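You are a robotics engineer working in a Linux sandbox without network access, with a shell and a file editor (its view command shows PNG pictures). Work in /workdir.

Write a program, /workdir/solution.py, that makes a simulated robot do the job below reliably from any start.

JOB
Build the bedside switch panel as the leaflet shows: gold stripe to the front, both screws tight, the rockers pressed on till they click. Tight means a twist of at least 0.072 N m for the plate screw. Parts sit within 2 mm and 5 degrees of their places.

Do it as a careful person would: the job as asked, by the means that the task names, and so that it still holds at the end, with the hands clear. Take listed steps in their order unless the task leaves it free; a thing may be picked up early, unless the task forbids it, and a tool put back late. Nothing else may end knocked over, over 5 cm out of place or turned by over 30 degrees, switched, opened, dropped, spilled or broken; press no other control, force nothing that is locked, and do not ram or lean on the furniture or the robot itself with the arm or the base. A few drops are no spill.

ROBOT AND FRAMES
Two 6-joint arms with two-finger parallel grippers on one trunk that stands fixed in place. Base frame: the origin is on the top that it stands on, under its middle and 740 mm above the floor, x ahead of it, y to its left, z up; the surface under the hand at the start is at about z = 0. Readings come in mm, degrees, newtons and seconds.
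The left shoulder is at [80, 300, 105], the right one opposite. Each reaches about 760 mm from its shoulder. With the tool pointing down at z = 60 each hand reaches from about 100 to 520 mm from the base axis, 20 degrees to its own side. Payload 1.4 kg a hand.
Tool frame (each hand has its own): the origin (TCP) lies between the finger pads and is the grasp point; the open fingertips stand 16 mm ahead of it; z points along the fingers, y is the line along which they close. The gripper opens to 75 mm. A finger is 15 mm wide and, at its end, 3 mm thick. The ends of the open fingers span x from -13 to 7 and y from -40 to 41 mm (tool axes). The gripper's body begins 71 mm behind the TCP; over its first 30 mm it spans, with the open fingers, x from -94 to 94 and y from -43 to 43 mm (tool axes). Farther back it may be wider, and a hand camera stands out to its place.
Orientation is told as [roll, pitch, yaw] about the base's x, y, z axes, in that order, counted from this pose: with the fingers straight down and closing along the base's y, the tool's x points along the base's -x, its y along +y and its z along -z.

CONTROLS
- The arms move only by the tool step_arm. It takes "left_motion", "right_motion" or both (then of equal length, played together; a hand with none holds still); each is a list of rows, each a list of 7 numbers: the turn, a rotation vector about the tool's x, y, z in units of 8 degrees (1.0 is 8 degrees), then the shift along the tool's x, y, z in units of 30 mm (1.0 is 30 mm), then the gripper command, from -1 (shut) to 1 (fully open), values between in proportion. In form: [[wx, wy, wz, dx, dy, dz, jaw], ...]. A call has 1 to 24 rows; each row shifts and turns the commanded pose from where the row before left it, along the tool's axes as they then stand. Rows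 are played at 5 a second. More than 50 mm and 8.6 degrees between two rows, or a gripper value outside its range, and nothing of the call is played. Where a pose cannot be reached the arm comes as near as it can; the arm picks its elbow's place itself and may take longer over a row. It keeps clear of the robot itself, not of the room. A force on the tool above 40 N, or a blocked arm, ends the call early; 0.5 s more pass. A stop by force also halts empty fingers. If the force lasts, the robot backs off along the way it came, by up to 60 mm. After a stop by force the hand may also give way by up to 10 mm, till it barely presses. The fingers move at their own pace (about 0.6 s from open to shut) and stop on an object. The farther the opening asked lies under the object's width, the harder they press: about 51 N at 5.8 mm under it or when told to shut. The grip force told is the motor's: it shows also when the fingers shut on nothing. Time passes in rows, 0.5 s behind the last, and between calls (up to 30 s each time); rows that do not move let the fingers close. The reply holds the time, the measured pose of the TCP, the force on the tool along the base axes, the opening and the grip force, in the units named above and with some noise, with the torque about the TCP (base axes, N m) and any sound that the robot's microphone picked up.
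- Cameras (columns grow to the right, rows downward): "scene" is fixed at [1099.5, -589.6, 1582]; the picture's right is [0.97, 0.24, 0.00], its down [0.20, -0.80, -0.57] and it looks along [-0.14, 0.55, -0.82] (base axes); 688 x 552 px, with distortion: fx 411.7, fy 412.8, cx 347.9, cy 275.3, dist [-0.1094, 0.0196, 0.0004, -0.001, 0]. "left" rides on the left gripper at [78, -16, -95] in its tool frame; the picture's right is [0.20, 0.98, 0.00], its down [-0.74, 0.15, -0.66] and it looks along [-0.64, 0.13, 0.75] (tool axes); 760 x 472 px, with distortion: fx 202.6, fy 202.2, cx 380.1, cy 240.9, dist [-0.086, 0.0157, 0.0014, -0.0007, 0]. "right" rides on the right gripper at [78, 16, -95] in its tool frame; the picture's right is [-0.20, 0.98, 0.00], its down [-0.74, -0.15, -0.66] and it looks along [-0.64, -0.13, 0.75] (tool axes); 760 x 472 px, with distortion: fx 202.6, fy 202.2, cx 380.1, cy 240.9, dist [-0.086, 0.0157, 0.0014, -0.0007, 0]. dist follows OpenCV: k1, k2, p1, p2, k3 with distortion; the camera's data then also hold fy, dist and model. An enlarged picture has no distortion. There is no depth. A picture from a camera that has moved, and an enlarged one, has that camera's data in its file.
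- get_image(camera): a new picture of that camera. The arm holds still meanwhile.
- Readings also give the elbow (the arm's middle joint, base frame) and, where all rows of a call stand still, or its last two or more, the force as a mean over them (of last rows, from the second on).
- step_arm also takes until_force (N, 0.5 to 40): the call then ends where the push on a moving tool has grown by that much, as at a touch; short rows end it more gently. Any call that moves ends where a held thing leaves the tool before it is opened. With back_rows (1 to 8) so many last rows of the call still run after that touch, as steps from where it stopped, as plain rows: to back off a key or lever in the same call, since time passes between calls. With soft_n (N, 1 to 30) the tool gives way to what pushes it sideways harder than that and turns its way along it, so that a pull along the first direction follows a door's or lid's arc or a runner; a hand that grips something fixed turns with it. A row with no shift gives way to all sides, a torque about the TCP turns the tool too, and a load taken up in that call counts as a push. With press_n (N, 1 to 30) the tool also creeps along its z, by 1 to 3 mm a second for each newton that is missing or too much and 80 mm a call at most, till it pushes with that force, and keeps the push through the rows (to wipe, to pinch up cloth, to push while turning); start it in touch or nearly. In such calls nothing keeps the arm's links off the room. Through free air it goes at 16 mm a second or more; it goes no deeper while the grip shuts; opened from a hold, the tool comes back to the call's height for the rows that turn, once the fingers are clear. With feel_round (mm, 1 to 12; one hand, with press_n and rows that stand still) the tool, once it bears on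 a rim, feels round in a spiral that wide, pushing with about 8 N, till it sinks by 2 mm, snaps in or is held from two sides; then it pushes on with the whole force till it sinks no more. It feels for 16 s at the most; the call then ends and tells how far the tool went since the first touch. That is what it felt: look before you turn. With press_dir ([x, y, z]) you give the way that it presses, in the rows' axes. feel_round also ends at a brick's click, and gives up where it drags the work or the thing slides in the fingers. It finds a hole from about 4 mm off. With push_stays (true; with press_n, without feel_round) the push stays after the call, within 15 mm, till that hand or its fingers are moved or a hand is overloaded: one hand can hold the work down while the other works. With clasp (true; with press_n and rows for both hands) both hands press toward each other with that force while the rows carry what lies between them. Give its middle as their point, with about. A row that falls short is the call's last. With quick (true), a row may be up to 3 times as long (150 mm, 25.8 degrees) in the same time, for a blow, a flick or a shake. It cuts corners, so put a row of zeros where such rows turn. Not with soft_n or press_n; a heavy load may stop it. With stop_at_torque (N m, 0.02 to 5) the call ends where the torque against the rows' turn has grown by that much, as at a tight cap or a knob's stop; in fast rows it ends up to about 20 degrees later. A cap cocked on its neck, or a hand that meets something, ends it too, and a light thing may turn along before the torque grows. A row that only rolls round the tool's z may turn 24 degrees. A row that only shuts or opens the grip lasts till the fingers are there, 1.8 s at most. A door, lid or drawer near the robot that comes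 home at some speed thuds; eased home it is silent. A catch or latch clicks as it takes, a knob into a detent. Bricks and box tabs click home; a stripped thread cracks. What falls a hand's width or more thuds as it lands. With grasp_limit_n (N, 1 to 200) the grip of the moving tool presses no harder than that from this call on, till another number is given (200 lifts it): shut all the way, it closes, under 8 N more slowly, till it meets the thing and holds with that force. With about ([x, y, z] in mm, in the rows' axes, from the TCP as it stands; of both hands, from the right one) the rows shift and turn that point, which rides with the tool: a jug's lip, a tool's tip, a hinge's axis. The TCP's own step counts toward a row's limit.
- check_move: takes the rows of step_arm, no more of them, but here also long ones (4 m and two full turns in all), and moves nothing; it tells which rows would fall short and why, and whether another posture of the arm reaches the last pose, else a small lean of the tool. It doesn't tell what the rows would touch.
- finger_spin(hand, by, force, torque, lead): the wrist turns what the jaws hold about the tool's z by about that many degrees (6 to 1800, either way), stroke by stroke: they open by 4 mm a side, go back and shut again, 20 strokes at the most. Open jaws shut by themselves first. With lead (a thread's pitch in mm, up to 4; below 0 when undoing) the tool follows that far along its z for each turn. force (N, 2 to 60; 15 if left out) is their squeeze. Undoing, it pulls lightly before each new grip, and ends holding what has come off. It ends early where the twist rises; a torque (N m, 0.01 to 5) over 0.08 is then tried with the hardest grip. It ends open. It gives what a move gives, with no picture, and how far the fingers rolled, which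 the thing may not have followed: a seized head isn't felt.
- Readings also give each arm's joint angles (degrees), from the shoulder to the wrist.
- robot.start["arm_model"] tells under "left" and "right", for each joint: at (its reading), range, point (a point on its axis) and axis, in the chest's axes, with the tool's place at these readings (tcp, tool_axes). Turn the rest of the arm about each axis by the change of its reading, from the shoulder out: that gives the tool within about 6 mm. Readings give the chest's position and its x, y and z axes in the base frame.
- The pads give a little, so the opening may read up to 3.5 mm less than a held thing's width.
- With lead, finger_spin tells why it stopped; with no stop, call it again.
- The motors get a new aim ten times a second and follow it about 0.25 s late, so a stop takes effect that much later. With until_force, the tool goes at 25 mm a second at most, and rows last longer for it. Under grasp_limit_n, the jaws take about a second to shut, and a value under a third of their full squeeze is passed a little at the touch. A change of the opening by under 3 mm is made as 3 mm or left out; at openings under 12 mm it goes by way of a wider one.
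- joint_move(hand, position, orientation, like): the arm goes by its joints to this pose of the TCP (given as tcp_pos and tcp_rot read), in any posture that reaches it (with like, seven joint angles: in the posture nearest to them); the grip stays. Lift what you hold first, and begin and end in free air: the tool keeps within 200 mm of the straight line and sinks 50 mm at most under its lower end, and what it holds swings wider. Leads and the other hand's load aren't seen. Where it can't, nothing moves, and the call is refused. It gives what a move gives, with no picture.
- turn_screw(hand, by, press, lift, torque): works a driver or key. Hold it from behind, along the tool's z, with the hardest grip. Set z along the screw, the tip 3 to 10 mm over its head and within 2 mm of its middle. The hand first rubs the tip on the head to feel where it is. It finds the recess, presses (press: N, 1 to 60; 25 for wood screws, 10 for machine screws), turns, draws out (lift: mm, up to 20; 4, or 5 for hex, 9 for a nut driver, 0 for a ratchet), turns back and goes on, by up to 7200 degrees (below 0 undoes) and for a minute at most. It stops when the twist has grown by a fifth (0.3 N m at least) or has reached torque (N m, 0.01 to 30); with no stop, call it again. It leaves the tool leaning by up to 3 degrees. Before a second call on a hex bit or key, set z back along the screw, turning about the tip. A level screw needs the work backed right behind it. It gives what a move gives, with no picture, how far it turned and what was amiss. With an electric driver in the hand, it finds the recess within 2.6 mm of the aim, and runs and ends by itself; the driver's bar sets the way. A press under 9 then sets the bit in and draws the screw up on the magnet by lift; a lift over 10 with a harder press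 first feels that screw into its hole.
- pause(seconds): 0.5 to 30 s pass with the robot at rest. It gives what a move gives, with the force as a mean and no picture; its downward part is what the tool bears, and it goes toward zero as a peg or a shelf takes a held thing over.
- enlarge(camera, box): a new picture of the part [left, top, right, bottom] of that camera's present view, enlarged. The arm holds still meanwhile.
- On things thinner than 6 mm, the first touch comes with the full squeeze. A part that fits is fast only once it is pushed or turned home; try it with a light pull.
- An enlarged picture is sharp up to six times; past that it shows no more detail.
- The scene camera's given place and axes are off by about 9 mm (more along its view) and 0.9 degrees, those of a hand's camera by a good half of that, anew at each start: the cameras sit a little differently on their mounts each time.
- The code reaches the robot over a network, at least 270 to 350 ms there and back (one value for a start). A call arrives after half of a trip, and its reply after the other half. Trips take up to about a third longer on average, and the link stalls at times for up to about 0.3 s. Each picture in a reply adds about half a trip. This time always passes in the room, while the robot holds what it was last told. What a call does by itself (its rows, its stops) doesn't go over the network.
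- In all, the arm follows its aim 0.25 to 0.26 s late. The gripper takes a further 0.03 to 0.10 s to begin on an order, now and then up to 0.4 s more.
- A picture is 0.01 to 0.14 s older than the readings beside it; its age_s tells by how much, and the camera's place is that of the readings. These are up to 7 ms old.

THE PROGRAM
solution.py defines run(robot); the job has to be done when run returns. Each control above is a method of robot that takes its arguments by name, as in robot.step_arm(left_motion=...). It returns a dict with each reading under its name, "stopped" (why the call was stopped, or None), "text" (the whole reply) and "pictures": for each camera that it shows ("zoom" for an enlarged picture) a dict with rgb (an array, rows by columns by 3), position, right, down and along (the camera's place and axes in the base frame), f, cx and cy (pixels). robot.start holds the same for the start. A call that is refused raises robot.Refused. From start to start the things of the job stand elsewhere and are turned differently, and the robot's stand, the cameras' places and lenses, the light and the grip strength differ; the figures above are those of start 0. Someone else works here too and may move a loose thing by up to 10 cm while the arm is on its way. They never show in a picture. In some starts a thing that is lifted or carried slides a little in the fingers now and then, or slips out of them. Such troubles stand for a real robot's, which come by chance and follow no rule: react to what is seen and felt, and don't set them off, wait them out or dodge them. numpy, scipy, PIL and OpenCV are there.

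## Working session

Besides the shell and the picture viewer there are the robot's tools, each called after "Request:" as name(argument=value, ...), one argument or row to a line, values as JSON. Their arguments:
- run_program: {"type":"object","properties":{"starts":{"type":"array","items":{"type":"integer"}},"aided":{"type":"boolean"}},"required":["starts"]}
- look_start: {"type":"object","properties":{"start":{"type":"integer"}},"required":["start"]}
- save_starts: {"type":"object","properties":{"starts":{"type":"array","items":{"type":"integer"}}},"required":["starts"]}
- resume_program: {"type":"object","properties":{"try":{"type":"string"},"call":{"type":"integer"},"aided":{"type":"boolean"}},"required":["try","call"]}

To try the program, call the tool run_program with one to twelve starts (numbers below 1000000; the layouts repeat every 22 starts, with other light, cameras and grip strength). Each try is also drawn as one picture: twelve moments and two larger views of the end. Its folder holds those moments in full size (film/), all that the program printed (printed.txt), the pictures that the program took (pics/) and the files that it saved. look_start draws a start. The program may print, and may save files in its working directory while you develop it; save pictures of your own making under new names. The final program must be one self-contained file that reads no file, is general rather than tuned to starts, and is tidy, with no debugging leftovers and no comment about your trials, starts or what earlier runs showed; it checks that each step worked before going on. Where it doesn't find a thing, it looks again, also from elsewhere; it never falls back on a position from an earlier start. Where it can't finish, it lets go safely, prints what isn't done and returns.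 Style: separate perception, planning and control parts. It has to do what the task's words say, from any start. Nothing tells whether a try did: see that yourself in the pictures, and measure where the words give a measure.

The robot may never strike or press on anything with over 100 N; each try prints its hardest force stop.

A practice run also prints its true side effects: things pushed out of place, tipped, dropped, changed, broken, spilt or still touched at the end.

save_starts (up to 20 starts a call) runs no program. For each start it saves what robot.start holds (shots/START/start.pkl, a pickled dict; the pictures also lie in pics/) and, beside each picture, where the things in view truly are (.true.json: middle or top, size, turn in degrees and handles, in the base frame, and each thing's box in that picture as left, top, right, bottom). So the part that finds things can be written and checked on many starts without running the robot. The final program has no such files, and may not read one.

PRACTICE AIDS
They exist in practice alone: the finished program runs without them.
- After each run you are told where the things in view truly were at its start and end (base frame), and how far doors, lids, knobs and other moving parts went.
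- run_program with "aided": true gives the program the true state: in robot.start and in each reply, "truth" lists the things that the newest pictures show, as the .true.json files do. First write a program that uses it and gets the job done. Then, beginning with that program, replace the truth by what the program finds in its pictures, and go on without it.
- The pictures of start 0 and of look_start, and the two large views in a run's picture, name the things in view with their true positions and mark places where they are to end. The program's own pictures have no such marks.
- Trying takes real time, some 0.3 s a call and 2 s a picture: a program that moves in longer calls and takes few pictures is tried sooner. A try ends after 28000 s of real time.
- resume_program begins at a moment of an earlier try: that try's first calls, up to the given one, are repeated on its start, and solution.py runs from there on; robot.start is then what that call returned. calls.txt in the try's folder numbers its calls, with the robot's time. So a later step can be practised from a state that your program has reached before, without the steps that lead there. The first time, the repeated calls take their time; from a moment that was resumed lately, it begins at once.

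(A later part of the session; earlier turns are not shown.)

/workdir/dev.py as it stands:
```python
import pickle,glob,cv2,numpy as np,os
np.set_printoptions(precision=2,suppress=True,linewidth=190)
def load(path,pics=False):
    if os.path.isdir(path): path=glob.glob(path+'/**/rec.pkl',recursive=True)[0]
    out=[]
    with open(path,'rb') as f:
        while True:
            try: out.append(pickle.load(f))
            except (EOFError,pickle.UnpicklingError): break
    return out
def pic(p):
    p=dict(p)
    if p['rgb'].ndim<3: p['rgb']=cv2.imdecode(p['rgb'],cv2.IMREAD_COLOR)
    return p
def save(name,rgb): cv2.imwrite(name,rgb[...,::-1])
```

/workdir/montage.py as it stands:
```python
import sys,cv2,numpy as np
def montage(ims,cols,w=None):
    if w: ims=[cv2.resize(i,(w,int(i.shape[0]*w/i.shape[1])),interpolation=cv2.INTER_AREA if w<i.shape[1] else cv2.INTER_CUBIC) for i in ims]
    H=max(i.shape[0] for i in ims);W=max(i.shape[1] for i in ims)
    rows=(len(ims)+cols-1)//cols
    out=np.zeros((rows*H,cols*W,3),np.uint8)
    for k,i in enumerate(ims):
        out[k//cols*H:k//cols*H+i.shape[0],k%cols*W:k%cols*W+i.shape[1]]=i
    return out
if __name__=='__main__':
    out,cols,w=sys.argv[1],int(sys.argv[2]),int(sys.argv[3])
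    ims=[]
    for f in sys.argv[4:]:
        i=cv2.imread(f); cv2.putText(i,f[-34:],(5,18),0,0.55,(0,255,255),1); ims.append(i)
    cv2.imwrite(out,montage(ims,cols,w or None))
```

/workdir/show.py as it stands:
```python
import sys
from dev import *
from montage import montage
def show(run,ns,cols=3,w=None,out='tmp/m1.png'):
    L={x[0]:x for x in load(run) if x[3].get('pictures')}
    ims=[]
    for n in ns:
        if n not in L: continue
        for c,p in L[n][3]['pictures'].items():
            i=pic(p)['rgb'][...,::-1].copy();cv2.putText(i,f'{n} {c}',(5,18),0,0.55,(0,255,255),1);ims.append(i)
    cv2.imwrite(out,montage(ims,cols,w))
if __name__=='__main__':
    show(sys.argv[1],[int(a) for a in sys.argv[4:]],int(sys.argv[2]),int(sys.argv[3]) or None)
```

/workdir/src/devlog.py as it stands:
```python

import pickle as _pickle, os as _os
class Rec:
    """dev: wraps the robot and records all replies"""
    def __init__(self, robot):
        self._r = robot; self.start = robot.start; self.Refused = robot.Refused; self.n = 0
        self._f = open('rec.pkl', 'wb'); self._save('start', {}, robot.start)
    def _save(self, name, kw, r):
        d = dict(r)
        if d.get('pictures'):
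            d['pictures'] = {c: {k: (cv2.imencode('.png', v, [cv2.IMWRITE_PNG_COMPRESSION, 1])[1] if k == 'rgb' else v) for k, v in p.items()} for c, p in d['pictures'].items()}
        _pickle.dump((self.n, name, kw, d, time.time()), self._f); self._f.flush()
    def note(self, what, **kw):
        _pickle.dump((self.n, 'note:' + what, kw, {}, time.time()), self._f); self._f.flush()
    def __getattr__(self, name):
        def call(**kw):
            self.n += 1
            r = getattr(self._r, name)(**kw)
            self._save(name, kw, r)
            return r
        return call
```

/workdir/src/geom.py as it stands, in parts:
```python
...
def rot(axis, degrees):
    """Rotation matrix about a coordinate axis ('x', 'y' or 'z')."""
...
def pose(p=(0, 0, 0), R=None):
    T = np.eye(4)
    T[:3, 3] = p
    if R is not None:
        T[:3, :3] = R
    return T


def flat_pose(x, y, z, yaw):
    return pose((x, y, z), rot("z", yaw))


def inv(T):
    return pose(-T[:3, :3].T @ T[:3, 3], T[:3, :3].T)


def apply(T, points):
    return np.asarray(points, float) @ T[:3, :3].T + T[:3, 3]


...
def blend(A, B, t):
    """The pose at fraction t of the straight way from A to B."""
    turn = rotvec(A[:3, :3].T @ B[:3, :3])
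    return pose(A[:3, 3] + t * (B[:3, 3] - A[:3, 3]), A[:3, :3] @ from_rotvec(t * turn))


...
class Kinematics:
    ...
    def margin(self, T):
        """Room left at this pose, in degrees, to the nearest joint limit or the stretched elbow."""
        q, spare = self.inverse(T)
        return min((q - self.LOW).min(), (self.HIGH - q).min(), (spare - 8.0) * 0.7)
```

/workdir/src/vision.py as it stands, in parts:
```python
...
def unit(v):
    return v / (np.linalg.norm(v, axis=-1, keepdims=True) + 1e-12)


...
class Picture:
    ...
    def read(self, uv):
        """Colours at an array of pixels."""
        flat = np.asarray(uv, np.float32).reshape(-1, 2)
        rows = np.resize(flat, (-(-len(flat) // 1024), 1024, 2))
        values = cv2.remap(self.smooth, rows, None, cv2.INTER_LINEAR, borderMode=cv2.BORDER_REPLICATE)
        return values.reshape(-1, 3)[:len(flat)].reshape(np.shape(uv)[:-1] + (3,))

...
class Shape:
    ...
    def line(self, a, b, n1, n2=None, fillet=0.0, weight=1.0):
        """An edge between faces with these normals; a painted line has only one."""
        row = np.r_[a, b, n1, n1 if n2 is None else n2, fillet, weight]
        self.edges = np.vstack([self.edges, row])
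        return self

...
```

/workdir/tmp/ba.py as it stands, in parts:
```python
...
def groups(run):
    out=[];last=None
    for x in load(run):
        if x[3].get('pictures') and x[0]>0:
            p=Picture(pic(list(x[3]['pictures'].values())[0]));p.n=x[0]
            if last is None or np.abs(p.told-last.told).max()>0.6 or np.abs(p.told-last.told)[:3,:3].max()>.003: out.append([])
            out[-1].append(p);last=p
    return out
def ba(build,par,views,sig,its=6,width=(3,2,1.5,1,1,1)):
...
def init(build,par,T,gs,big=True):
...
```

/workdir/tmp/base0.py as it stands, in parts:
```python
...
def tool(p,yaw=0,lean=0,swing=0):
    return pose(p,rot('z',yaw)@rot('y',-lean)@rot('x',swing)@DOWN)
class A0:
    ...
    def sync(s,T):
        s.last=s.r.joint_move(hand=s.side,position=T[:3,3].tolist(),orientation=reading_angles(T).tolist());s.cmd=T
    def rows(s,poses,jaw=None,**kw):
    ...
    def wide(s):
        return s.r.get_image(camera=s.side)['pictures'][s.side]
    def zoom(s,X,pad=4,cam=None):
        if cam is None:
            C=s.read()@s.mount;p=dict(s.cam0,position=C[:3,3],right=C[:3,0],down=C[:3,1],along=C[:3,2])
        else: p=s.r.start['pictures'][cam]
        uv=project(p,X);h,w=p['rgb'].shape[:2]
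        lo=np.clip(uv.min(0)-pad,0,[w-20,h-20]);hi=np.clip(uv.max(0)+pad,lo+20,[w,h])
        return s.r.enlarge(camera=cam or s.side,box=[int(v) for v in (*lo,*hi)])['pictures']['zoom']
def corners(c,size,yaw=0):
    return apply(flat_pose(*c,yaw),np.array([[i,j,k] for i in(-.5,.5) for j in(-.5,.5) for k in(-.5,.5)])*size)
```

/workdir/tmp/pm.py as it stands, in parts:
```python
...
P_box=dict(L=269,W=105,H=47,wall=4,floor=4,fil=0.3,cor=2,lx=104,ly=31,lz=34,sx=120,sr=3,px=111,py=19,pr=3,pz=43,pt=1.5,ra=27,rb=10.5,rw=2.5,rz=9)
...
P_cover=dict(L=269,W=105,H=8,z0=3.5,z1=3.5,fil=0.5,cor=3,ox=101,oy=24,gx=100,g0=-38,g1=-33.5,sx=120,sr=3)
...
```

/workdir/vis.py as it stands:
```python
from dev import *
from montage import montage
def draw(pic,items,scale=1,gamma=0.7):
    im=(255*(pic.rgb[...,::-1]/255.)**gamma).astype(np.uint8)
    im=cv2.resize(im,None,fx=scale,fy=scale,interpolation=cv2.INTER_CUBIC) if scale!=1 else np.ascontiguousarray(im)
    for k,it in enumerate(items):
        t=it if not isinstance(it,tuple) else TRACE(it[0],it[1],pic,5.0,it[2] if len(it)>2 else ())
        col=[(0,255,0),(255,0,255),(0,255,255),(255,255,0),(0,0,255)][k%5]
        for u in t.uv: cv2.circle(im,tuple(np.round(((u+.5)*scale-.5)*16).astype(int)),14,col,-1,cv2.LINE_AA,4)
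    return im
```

View /workdir/tmp/m1.png

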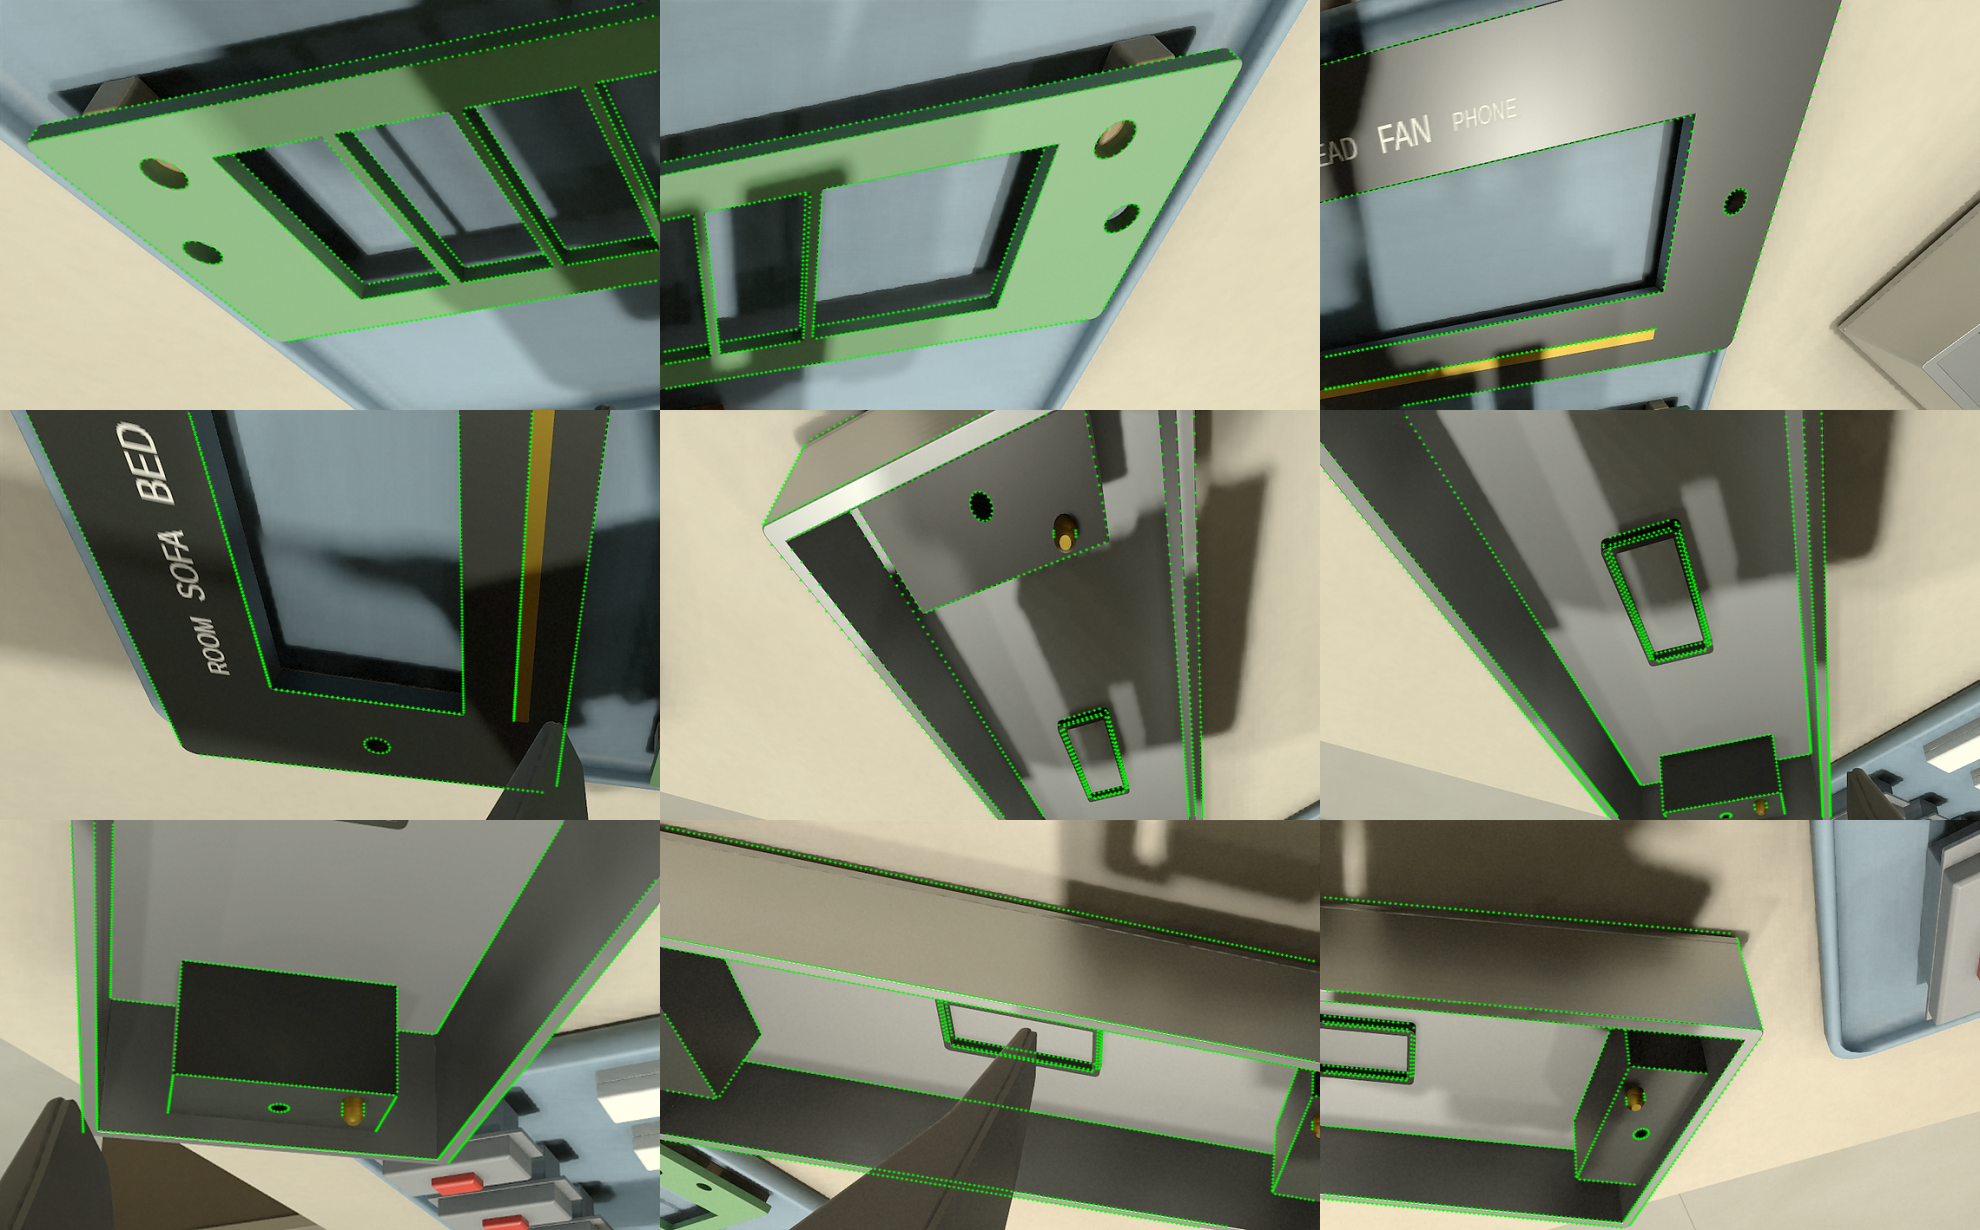

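```bash
cd /workdir; cat > tmp/ba2.py <<'E'
exec(open('tmp/ba.py').read())
G=groups('runs/006_start1')
V={}
P_cover.update(z0=4,z1=4,g0=-42.5,g1=-38,oy=24.3,ox=100.75,sr=3.4)
V['cover']=init(m_cover,P_cover,flat_pose(395,-313,20,88),G[:1]+G[3:5]);pc=ba(m_cover,P_cover,V['cover'],dict(L=.01,H=.001,fil=.3,cor=.2),10,(3,2,1))
P_box.update(floor=5,lz=39.8,ly=30,px=110,sr=2.7,ra=26.7,rb=10.7,rw=3,rz=10,pz=47,fil=0.01,cor=1.5,wall=3.7)
V['box']=init(m_box,P_box,flat_pose(504,7,0,50.4),G[5:8]+G[14:17]);pb=ba(m_box,P_box,V['box'],dict(L=.01,H=.01,fil=.001,cor=.3),14,(4,4,3,2,1))
V['term']=init(m_term,P_term,flat_pose(574,-316,4,88)@pose(R=rot('x',3)),G[:5],False);pt=ba(m_term,P_term,V['term'],dict(L=.01),10)
V['jack']=init(m_mod,P_jack,flat_pose(400,207,4,88.5),G[8:11],False);pj=ba(m_mod,P_jack,V['jack'],dict(fy=.1,H=.001),14,(8,6,5,4,3,2,1))
V['sock']=init(m_mod,P_sock,flat_pose(400,270,4,88.5),G[8:11],False);ps=ba(m_mod,P_sock,V['sock'],dict(fy=.1,H=.001),14,(8,6,5,4,3,2,1))
V['sw']=init(m_mod,P_sw,flat_pose(563,263,4,88.5),G[11:14],False);pw=ba(m_mod,P_sw,V['sw'],dict(fy=.1,H=.001),14,(8,6,5,4,3,2,1))
V['ro']=init(m_rocker,P_rocker,flat_pose(487,263,4,88.5),G[8:14],False);pr=ba(m_rocker,P_rocker,V['ro'],dict(y=.01),14,(8,6,5,4,3,2,1))
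ims=[draw(p,[(b(q),v['T'])],gamma=.5) for k,b,q,ns in (('cover',m_cover,pc,[39]),('box',m_box,pb,[55]),('term',m_term,pt,[11]),('jack',m_mod,pj,[73,80]),('sock',m_mod,ps,[81]),('sw',m_mod,pw,[88,96]),('ro',m_rocker,pr,[84])) for v in V[k] for p in v['pics'] if p.n in ns]
cv2.imwrite('tmp/m1.png',montage(ims,3,660))
E
time ./py tmp/ba2.py
```

```text
[5, 6, 7, 8] 0.7 [ 0.52 -0.29  4.89  0.14  3.83 -0.2 ]
[29, 30, 31, 32, 34] 0.7 [-2.49 -1.32  5.35  0.3   4.23  0.2 ]
[38, 39, 40, 41, 42] 0.64 [ 7.11  2.53  2.57  0.27  2.92 -0.19]
L=269.00(0.01) W=105.00(0.06) H=8.00(0.00) z0=4.00(1.50) z1=7.92(0.06) fil=0.44(0.13) cor=3.00(0.20) ox=100.72(0.08) oy=24.27(0.03) gx=100.31(0.21) g0=-42.09(0.04) g1=-37.99(0.04) sx=119.89(0.16) sr=3.41(0.09)
[47, 48, 49, 50] 0.68 [-9.29  2.68 -0.05 -0.24  3.56  0.09]
[53, 54, 55, 56] 0.74 [-9.78  1.19  0.32 -0.44  3.27 -0.03]
[59, 60, 61, 62] 0.72 [-8.78 -3.77 -0.14 -0.5   4.07 -0.11]
[99, 100, 101, 102] 0.68 [ 4.22 -1.   -2.3  -0.16 -1.86 -0.09]
[105, 106, 107, 108] 0.72 [ 6.88 -3.23 -1.28 -0.37 -2.03 -0.2 ]
[111, 112, 113, 114] 0.66 [ 5.03 -2.89  0.93 -0.93 -2.5   0.1 ]
L=269.00(0.01) W=104.84(0.04) H=47.00(0.01) wall=3.79(0.01) floor=5.96(0.03) fil=0.01(0.00) cor=1.72(0.07) lx=104.04(0.02) ly=29.98(0.02) lz=39.74(0.03) sx=120.07(0.07) sr=2.68(0.05) px=110.09(0.07) py=19.01(0.06) pr=2.93(0.05) pz=46.68(0.11) pt=1.46(0.07) ra=26.55(0.03) rb=10.52(0.02) rw=2.95(0.02) rz=10.59(0.03)
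[8, 11] 0.71 [-1.84 -4.2  -0.28 -0.15 -0.22 -0.35]
[14, 16, 17, 20] 0.61 [-3.2   0.19  0.82  0.18 -3.55 -0.52]
[23, 26] 0.65 [-0.71 -0.26 -0.06  0.61 -3.12 -0.16]
[29, 30, 32, 34, 35] 0.63 [-0.8  -1.28 -3.97  2.13 -1.49  2.09]
[38, 40, 41, 42, 44] 0.78 [ 5.14 -1.14  1.08 -0.28 -1.4  -0.68]
L=52.00(0.01) W=20.01(0.12) H=18.85(0.06) fil=0.64(0.20) pitch=9.99(0.02) r=2.79(0.01) dz=0.55(0.06)
[66, 67] 0.6 [ 5.04 -2.33 -9.67  0.9  -4.27 -0.78]
[73, 74, 76] 0.63 [ 5.33 -3.92 -9.66 -2.28 -3.73 -0.69]
[80, 81] 0.61 [ 1.76  1.43 -8.62 -1.26 -4.16  0.92]
bx=10.05(0.18) by=20.59(0.16) f0=17.54(0.20) fx=12.21(0.07) fy=28.00(0.10) f1=18.05(0.15) tx=12.56(0.07) ty=24.02(0.10) H=26.50(0.00) fil=1.78(0.19) jx=6.14(0.05) j1=4.51(0.08) j0=-4.44(0.09) jn=3.08(0.07) j2=-6.80(0.09)
[66, 67] 0.68 [ 5.43 -3.01 -6.57  0.69 -0.41 -0.46]
[73, 74, 76] 0.57 [  8.11  -2.12 -10.61  -1.62  -4.18  -1.07]
[80, 81, 82, 84] 0.68 [ 2.23  2.56 -6.6   0.17 -0.64 -0.3 ]
bx=23.28(0.11) by=19.24(0.13) f0=17.92(0.21) fx=24.03(0.09) fy=28.03(0.10) f1=17.95(0.16) tx=24.03(0.09) ty=23.33(0.09) H=26.50(0.00) fil=-0.34(0.20) hx=9.51(0.07) hr=2.64(0.05) hz=-0.06(0.21)
[88] 0.6 [ 4.35 -5.4  -2.25  1.41 -0.37 -0.57]
[92] 0.62 [ 7.43 -0.98 -1.36  0.87 -0.61 -0.35]
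[95, 96] 0.5 [ 8.5  -7.53 -4.61 -2.77 -4.59  1.1 ]
bx=11.06(0.06) by=19.67(0.13) f0=17.61(0.10) fx=12.27(0.06) fy=28.11(0.09) f1=17.62(0.09) tx=12.37(0.05) ty=23.35(0.10) H=26.50(0.00) fil=1.48(0.22) kx=5.08(0.07) ky=7.81(0.11) kz=30.34(0.16) kf=0.73(0.35)
[70] 0.71 [ 2.74 -6.38 -2.98  1.37  2.2   0.02]
[76, 77] 0.65 [ 3.41 -6.39 -3.77  1.07  1.49 -0.06]
[81, 84] 0.83 [-0.04  0.09 -3.2   0.18  1.39 -0.49]
[87] 0.78 [ 5.5  -2.82 -4.21  1.25  0.94 -0.59]
[91] 0.74 [ 8.2   1.76 -3.6   2.37 -1.43 -0.31]
[95, 96] 0.68 [ 6.57 -3.59 -6.69 -2.95 -0.69 -1.19]
x=11.17(0.03) y=22.00(0.01) H=11.26(0.08) fil=-0.05(0.22) cor=-0.43(0.20)
real	0m30.801s
user	0m40.863s
sys	0m1.514s
```

View /workdir/tmp/m1.png

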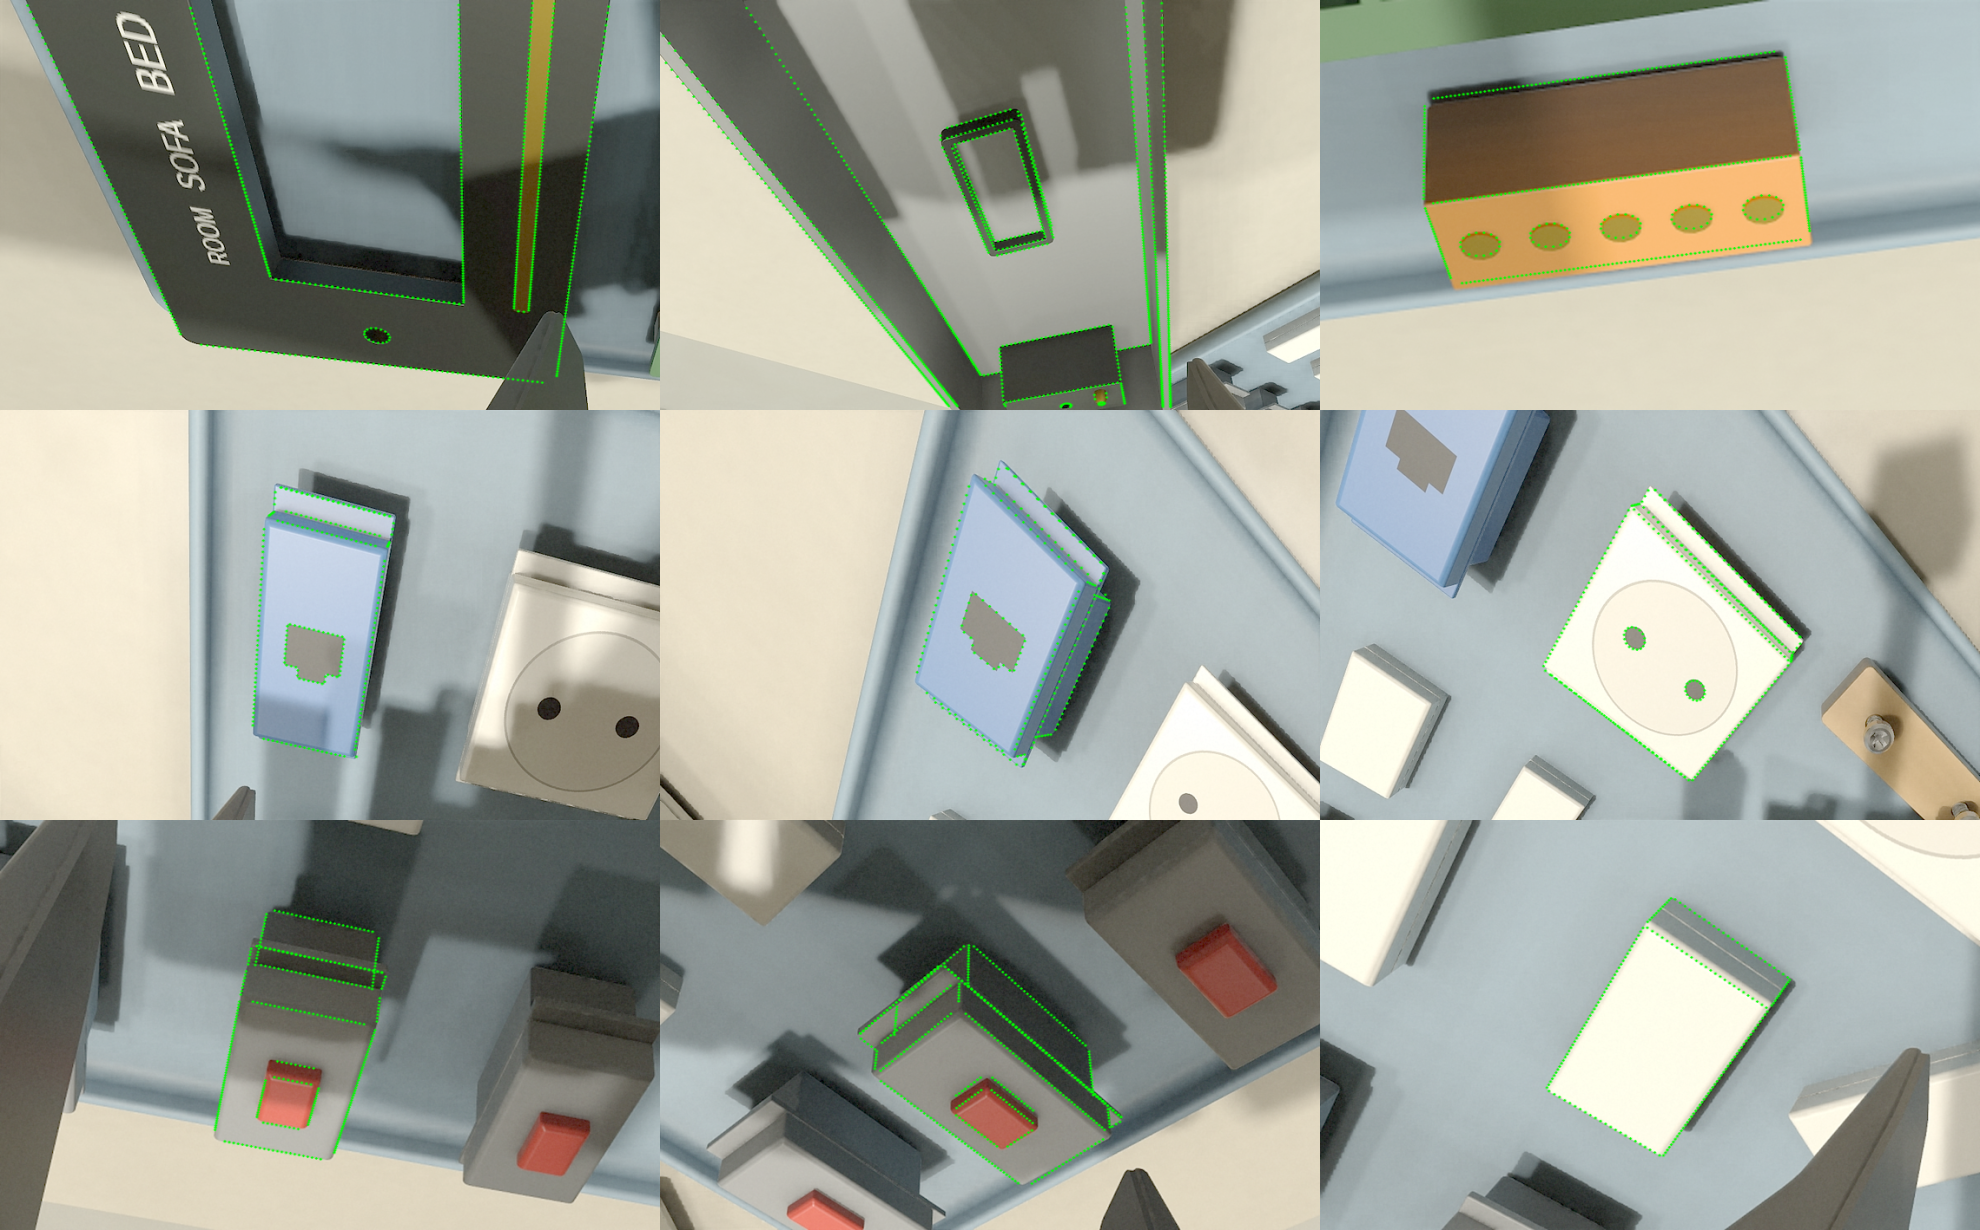

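```bash
cd /workdir
cat > tmp/e4.py <<'E'

def run(robot):
    robot=Rec(robot)
    rng=np.random.default_rng(int(robot.start['pictures']['scene']['position'][0]))
    t=[t for t in robot.start['truth'] if t['name']=='wall box'][0]
    B=flat_pose(t['centre'][0],t['centre'][1],0,t['yaw'])
    hull=np.array([[x,y,z] for x in(-94,94) for y in(-65,65) for z in(-71,-101)]+[[110,y,z] for y in(-40,40) for z in(-70,-130)]+[[0,y,16] for y in(-42,42)]+[[x,y,-240] for x in(-100,10) for y in (-50,50)])
    def safe(T):
        p=apply(T,hull)
        return (p[:,2]>70).all() and ((p[:,0]>345-p[:,2]*0.42)|(np.abs(p[:,1])>260)).all() and (p[:,1]<350).all()
    for side,sg in (('right',-1),('left',1)):
        a=A0(robot,side);a.sync(a.cmd)
        home=tool((400,sg*293,120));a.line(home)
        a.zoom(corners(apply(a.read(),[0,0,5]),[30,95,35]))
        a.rows([a.cmd]*5,jaw=-1);a.zoom(corners(apply(a.read(),[0,0,5]),[30,50,35]));a.wide()
        a.rows([a.cmd]*5,jaw=0.2);a.zoom(corners(apply(a.read(),[0,0,5]),[30,70,35]))
        a.rows([a.cmd]*5,jaw=1)
        if side=='right':
            d=unit(np.array([430,-330,150])-robot.start['pictures']['scene']['position'])
            z=unit(np.array([0,0,-1.])+d[2]*d);T=pose((430,-330,150),np.array([d,np.cross(z,d),z]).T)
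            for k,Tk in enumerate((T,T@pose(R=rot('z',90)),T@pose(R=rot('z',-90)))):
                if a.k.margin(Tk)<1 or robot.start['pictures']['scene']['f']<600: continue
                a.line(Tk);a.zoom(corners(apply(a.read(),[0,0,-70]),[150,150,150]),cam='scene');a.zoom(corners(apply(a.read(),[0,0,-25]),[70,70,70]),cam='scene')
            a.line(home)
        a.line(tool((450,sg*180,140),-sg*20,15))
        n=0
        for k in range(20000):
            T=tool((rng.uniform(380,600),sg*rng.uniform(-100,200),rng.uniform(90,200)),-sg*30+rng.uniform(-100,100),rng.uniform(-10,40),rng.uniform(-25,25))
            if a.k.margin(T)<5 or not safe(T): continue
            C=T@a.mount;c=apply(inv(C),corners((*B[:2,3],47),[269,105,0],t['yaw']))
            if (c[:,2]<30).any() or (np.abs(c[:,0]/c[:,2])>1.8).any() or (c[:,1]/c[:,2]<-1.15).any() or (c[:,1]/c[:,2]>0.3).any(): continue
            if not all(a.k.margin(blend(a.cmd,T,f))>1 and safe(blend(a.cmd,T,f)) for f in np.linspace(0,1,12)): continue
            a.line(T);a.wide()
            for e in (-1,1): a.zoom(corners(apply(B,[e*105,0,35]),[70,115,30],t['yaw']))
            n+=1
            if n==22: break
        a.line(tool((450,sg*180,140),-sg*20,15));a.line(home)
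E
cat src/geom.py src/vision.py src/devlog.py tmp/base0.py tmp/e4.py > solution.py
```

```text
(no output)
```

Request:
run_program(
  starts=[1,3,7],
  aided=true,
)

```text
start 1: the program ran to its end; ended at 263 s after 212 calls; force stops 0; side effects: none; picture: runs/008_start1/film.png
truly, at the start (base frame, mm): wall box middle [504.0, 17.0, 24.0], turned 52.0 degrees; grid frame middle [515.0, -316.0, 17.0], turned 90.0 degrees; switch module middle [563.0, 211.0, 19.0], turned 90.0 degrees; switch module middle [563.0, 263.0, 19.0], turned 90.0 degrees; cover plate middle [403.0, -316.0, 18.0], turned 90.0 degrees; switch module middle [563.0, 315.0, 19.0], turned 90.0 degrees; switch module middle [581.0, 418.0, 19.0], turned -30.0 degrees; switch module middle [469.0, 481.0, 15.0], turned -89.0 degrees; terminal block middle [580.0, -316.0, 14.0], turned 90.0 degrees; telephone jack module middle [400.0, 207.0, 17.0], turned 90.0 degrees; socket module middle [400.0, 270.0, 17.0], turned 90.0 degrees; switch rocker middle [487.0, 211.0, 10.0], turned 90.0 degrees; switch rocker middle [487.0, 419.0, 10.0], turned 90.0 degrees; switch rocker middle [487.0, 263.0, 10.0], turned 90.0 degrees; switch rocker middle [471.0, 308.0, 10.0], turned 59.0 degrees; switch rocker middle [487.0, 367.0, 10.0], turned 90.0 degrees
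truly, at the end (base frame, mm): wall box middle [504.0, 17.0, 24.0], turned 52.0 degrees; grid frame middle [516.0, -316.0, 17.0], turned 90.0 degrees; switch module middle [563.0, 211.0, 19.0], turned 90.0 degrees; switch module middle [563.0, 263.0, 19.0], turned 90.0 degrees; cover plate middle [404.0, -316.0, 18.0], turned 90.0 degrees; switch module middle [563.0, 315.0, 19.0], turned 90.0 degrees; switch module middle [581.0, 418.0, 19.0], turned -30.0 degrees; switch module middle [469.0, 481.0, 15.0], turned -89.0 degrees; terminal block middle [581.0, -316.0, 14.0], turned 90.0 degrees; telephone jack module middle [400.0, 207.0, 17.0], turned 90.0 degrees; socket module middle [400.0, 270.0, 17.0], turned 90.0 degrees; switch rocker middle [487.0, 211.0, 10.0], turned 90.0 degrees; switch rocker middle [487.0, 419.0, 10.0], turned 90.0 degrees; switch rocker middle [487.0, 263.0, 10.0], turned 90.0 degrees; switch rocker middle [471.0, 308.0, 10.0], turned 59.0 degrees; switch rocker middle [487.0, 367.0, 10.0], turned 90.0 degrees
stopped stopped in row 7 (right hand): the arm was blocked (upper arm on something outside); the commanded pose is now the measured one

start 3: the program ran to its end; ended at 251 s after 202 calls; force stops 0; side effects: none; picture: runs/008_start3/film.png
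truly, at the start (base frame, mm): wall box middle [487.0, -8.0, 24.0], turned 146.0 degrees; grid frame middle [504.0, -301.0, 17.0], turned 92.0 degrees; switch module middle [563.0, 211.0, 19.0], turned 90.0 degrees; switch module middle [585.0, 489.0, 15.0], turned -64.0 degrees; cover plate middle [392.0, -304.0, 18.0], turned 92.0 degrees; switch module middle [563.0, 315.0, 19.0], turned 90.0 degrees; switch module middle [563.0, 367.0, 19.0], turned 90.0 degrees; switch module middle [563.0, 419.0, 19.0], turned 90.0 degrees; terminal block middle [569.0, -299.0, 14.0], turned 92.0 degrees; telephone jack module middle [400.0, 207.0, 17.0], turned 90.0 degrees; socket module middle [400.0, 270.0, 17.0], turned 90.0 degrees; switch rocker middle [467.0, 221.0, 10.0], turned 72.0 degrees; switch rocker middle [487.0, 419.0, 10.0], turned 90.0 degrees; switch rocker middle [487.0, 263.0, 10.0], turned 90.0 degrees; switch rocker middle [473.0, 306.0, 10.0], turned -84.0 degrees; switch rocker middle [487.0, 367.0, 10.0], turned 90.0 degrees
truly, at the end (base frame, mm): wall box middle [487.0, -8.0, 24.0], turned 146.0 degrees; grid frame middle [504.0, -301.0, 17.0], turned 92.0 degrees; switch module middle [563.0, 211.0, 19.0], turned 90.0 degrees; switch module middle [585.0, 489.0, 15.0], turned -64.0 degrees; cover plate middle [392.0, -304.0, 18.0], turned 92.0 degrees; switch module middle [563.0, 315.0, 19.0], turned 90.0 degrees; switch module middle [563.0, 367.0, 19.0], turned 90.0 degrees; switch module middle [563.0, 419.0, 19.0], turned 90.0 degrees; terminal block middle [569.0, -299.0, 14.0], turned 92.0 degrees; telephone jack module middle [400.0, 207.0, 17.0], turned 90.0 degrees; socket module middle [400.0, 270.0, 17.0], turned 90.0 degrees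; switch rocker middle [467.0, 221.0, 10.0], turned 72.0 degrees; switch rocker middle [487.0, 419.0, 10.0], turned 90.0 degrees; switch rocker middle [487.0, 263.0, 10.0], turned 90.0 degrees; switch rocker middle [473.0, 306.0, 10.0], turned -84.0 degrees; switch rocker middle [487.0, 367.0, 10.0], turned 90.0 degrees
stopped stopped in row 7 (right hand): the arm was blocked; the commanded pose is now the measured one

start 7: the program ran to its end; ended at 224 s after 201 calls; force stops 0; side effects: none; picture: runs/008_start7/film.png
truly, at the start (base frame, mm): wall box middle [500.0, -11.0, 24.0], turned 16.0 degrees; grid frame middle [510.0, -354.0, 17.0], turned 87.0 degrees; switch module middle [563.0, 161.0, 19.0], turned 90.0 degrees; switch module middle [563.0, 213.0, 19.0], turned 90.0 degrees; cover plate middle [398.0, -347.0, 18.0], turned 87.0 degrees; switch module middle [563.0, 265.0, 19.0], turned 90.0 degrees; switch module middle [569.0, 379.0, 19.0], turned 86.0 degrees; switch module middle [539.0, 434.0, 15.0], turned 67.0 degrees; terminal block middle [574.0, -358.0, 14.0], turned 87.0 degrees; telephone jack module middle [400.0, 157.0, 17.0], turned 90.0 degrees; socket module middle [400.0, 220.0, 17.0], turned 90.0 degrees; switch rocker middle [487.0, 161.0, 10.0], turned 90.0 degrees; switch rocker middle [487.0, 369.0, 10.0], turned 90.0 degrees; switch rocker middle [487.0, 213.0, 10.0], turned 90.0 degrees; switch rocker middle [487.0, 265.0, 10.0], turned 90.0 degrees; switch rocker middle [477.0, 316.0, 10.0], turned 48.0 degrees
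truly, at the end (base frame, mm): wall box middle [500.0, -11.0, 24.0], turned 16.0 degrees; grid frame middle [510.0, -354.0, 17.0], turned 87.0 degrees; switch module middle [563.0, 161.0, 19.0], turned 90.0 degrees; switch module middle [563.0, 213.0, 19.0], turned 90.0 degrees; cover plate middle [398.0, -347.0, 18.0], turned 87.0 degrees; switch module middle [563.0, 265.0, 19.0], turned 90.0 degrees; switch module middle [569.0, 379.0, 19.0], turned 86.0 degrees; switch module middle [539.0, 434.0, 15.0], turned 67.0 degrees; terminal block middle [574.0, -358.0, 14.0], turned 87.0 degrees; telephone jack module middle [400.0, 157.0, 17.0], turned 90.0 degrees; socket module middle [400.0, 220.0, 17.0], turned 90.0 degrees; switch rocker middle [487.0, 161.0, 10.0], turned 90.0 degrees; switch rocker middle [487.0, 213.0, 10.0], turned 90.0 degrees; switch rocker middle [487.0, 265.0, 10.0], turned 90.0 degrees; switch rocker middle [477.0, 316.0, 10.0], turned 48.0 degrees; cross screwdriver middle [374.0, 370.0, 72.0], turned 90.0 degrees
stopped stopped in row 9 (right hand): the arm was blocked (upper arm on something outside); the commanded pose is now the measured one
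stopped stopped in row 5 (left hand): the arm was blocked (upper arm on something outside); the commanded pose is now the measured one
```

```bash
cd /workdir; ./py - <<'E'
from dev import *
import glob
for r in sorted(glob.glob('runs/008*')):
    L=load(r);print(r,len(L),L[0][4]%10000,L[-1][4]-L[0][4],[x[0] for x in L if x[2].get('camera')=='scene'],[x[0] for x in L if 'out of reach' in x[3].get('text','')])
E
```

```text
runs/008_start1 213 4832.983909130096 356.3822650909424 [11, 12, 14, 15, 18, 19] []
runs/008_start3 203 4833.767806053162 338.1669864654541 [] []
runs/008_start7 202 4834.106440782547 318.98488330841064 [] []
```

```bash
cd /workdir; ./py - <<'E'
from dev import *
exec(open('src/geom.py').read())
import glob
for r in sorted(glob.glob('runs/008*'))+['runs/007_start1','runs/006_start1']:
    L=load(r)
    for s in ('right','left'):
        qs=[(x[0],np.delete(x[3][s+'_joint angles'],2),x[3]['stopped'],x[3][s+'_wrist_force']) for x in L if x[1]=='step_arm' and s+'_motion' in x[2]]
        print(r,s,' '.join(f"({q[0]:.0f},{q[1]:.0f},{q[2]:.0f}){'!!'+str(n) if st else ''}{'F' if np.linalg.norm(f)>9 else ''}" for n,q,st,f in qs if q[0]>24))
E
./py show.py runs/008_start1 3 660 11 12 14 15 18 19
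```

```text
runs/008_start1 right (38,30,58) (25,32,47)!!38 (29,8,79) (33,24,75) (27,0,96) (41,10,79) (28,26,60) (28,14,74) (37,19,75) (38,32,60) (39,20,67)
runs/008_start1 left (28,31,66) (35,12,94) (24,36,50) (27,28,63) (29,36,56) (30,17,78) (32,19,81)
runs/008_start3 right (34,35,62) (25,17,76) (25,20,87) (26,34,59) (31,28,77) (40,26,77) (28,29,53) (29,40,43) (35,42,51)!!88
runs/008_start3 left (30,7,98) (30,20,76) (26,20,83) (30,15,86) (31,14,86) (31,26,71) (29,1,98) (36,26,61) (37,28,67) (37,36,46) (42,20,72) (39,24,63)
runs/008_start7 right (40,27,67) (29,2,101) (27,18,89) (32,5,99) (35,4,100) (32,27,60) (35,30,51)!!56 (25,18,69) (30,30,56) (36,19,60)
runs/008_start7 left (28,30,64) (37,14,77) (42,25,66)!!128 (37,24,75) (32,11,78) (28,15,80) (25,12,78) (33,18,79) (36,26,71) (26,17,72)
runs/007_start1 right 
runs/007_start1 left (26,48,44) (26,48,55) (26,48,56) (26,49,52)F (37,31,82) (38,29,87) (38,29,88) (38,28,78)
runs/006_start1 right (26,34,56) (33,39,51) (29,39,53)
runs/006_start1 left (27,42,45) (26,40,56)
```

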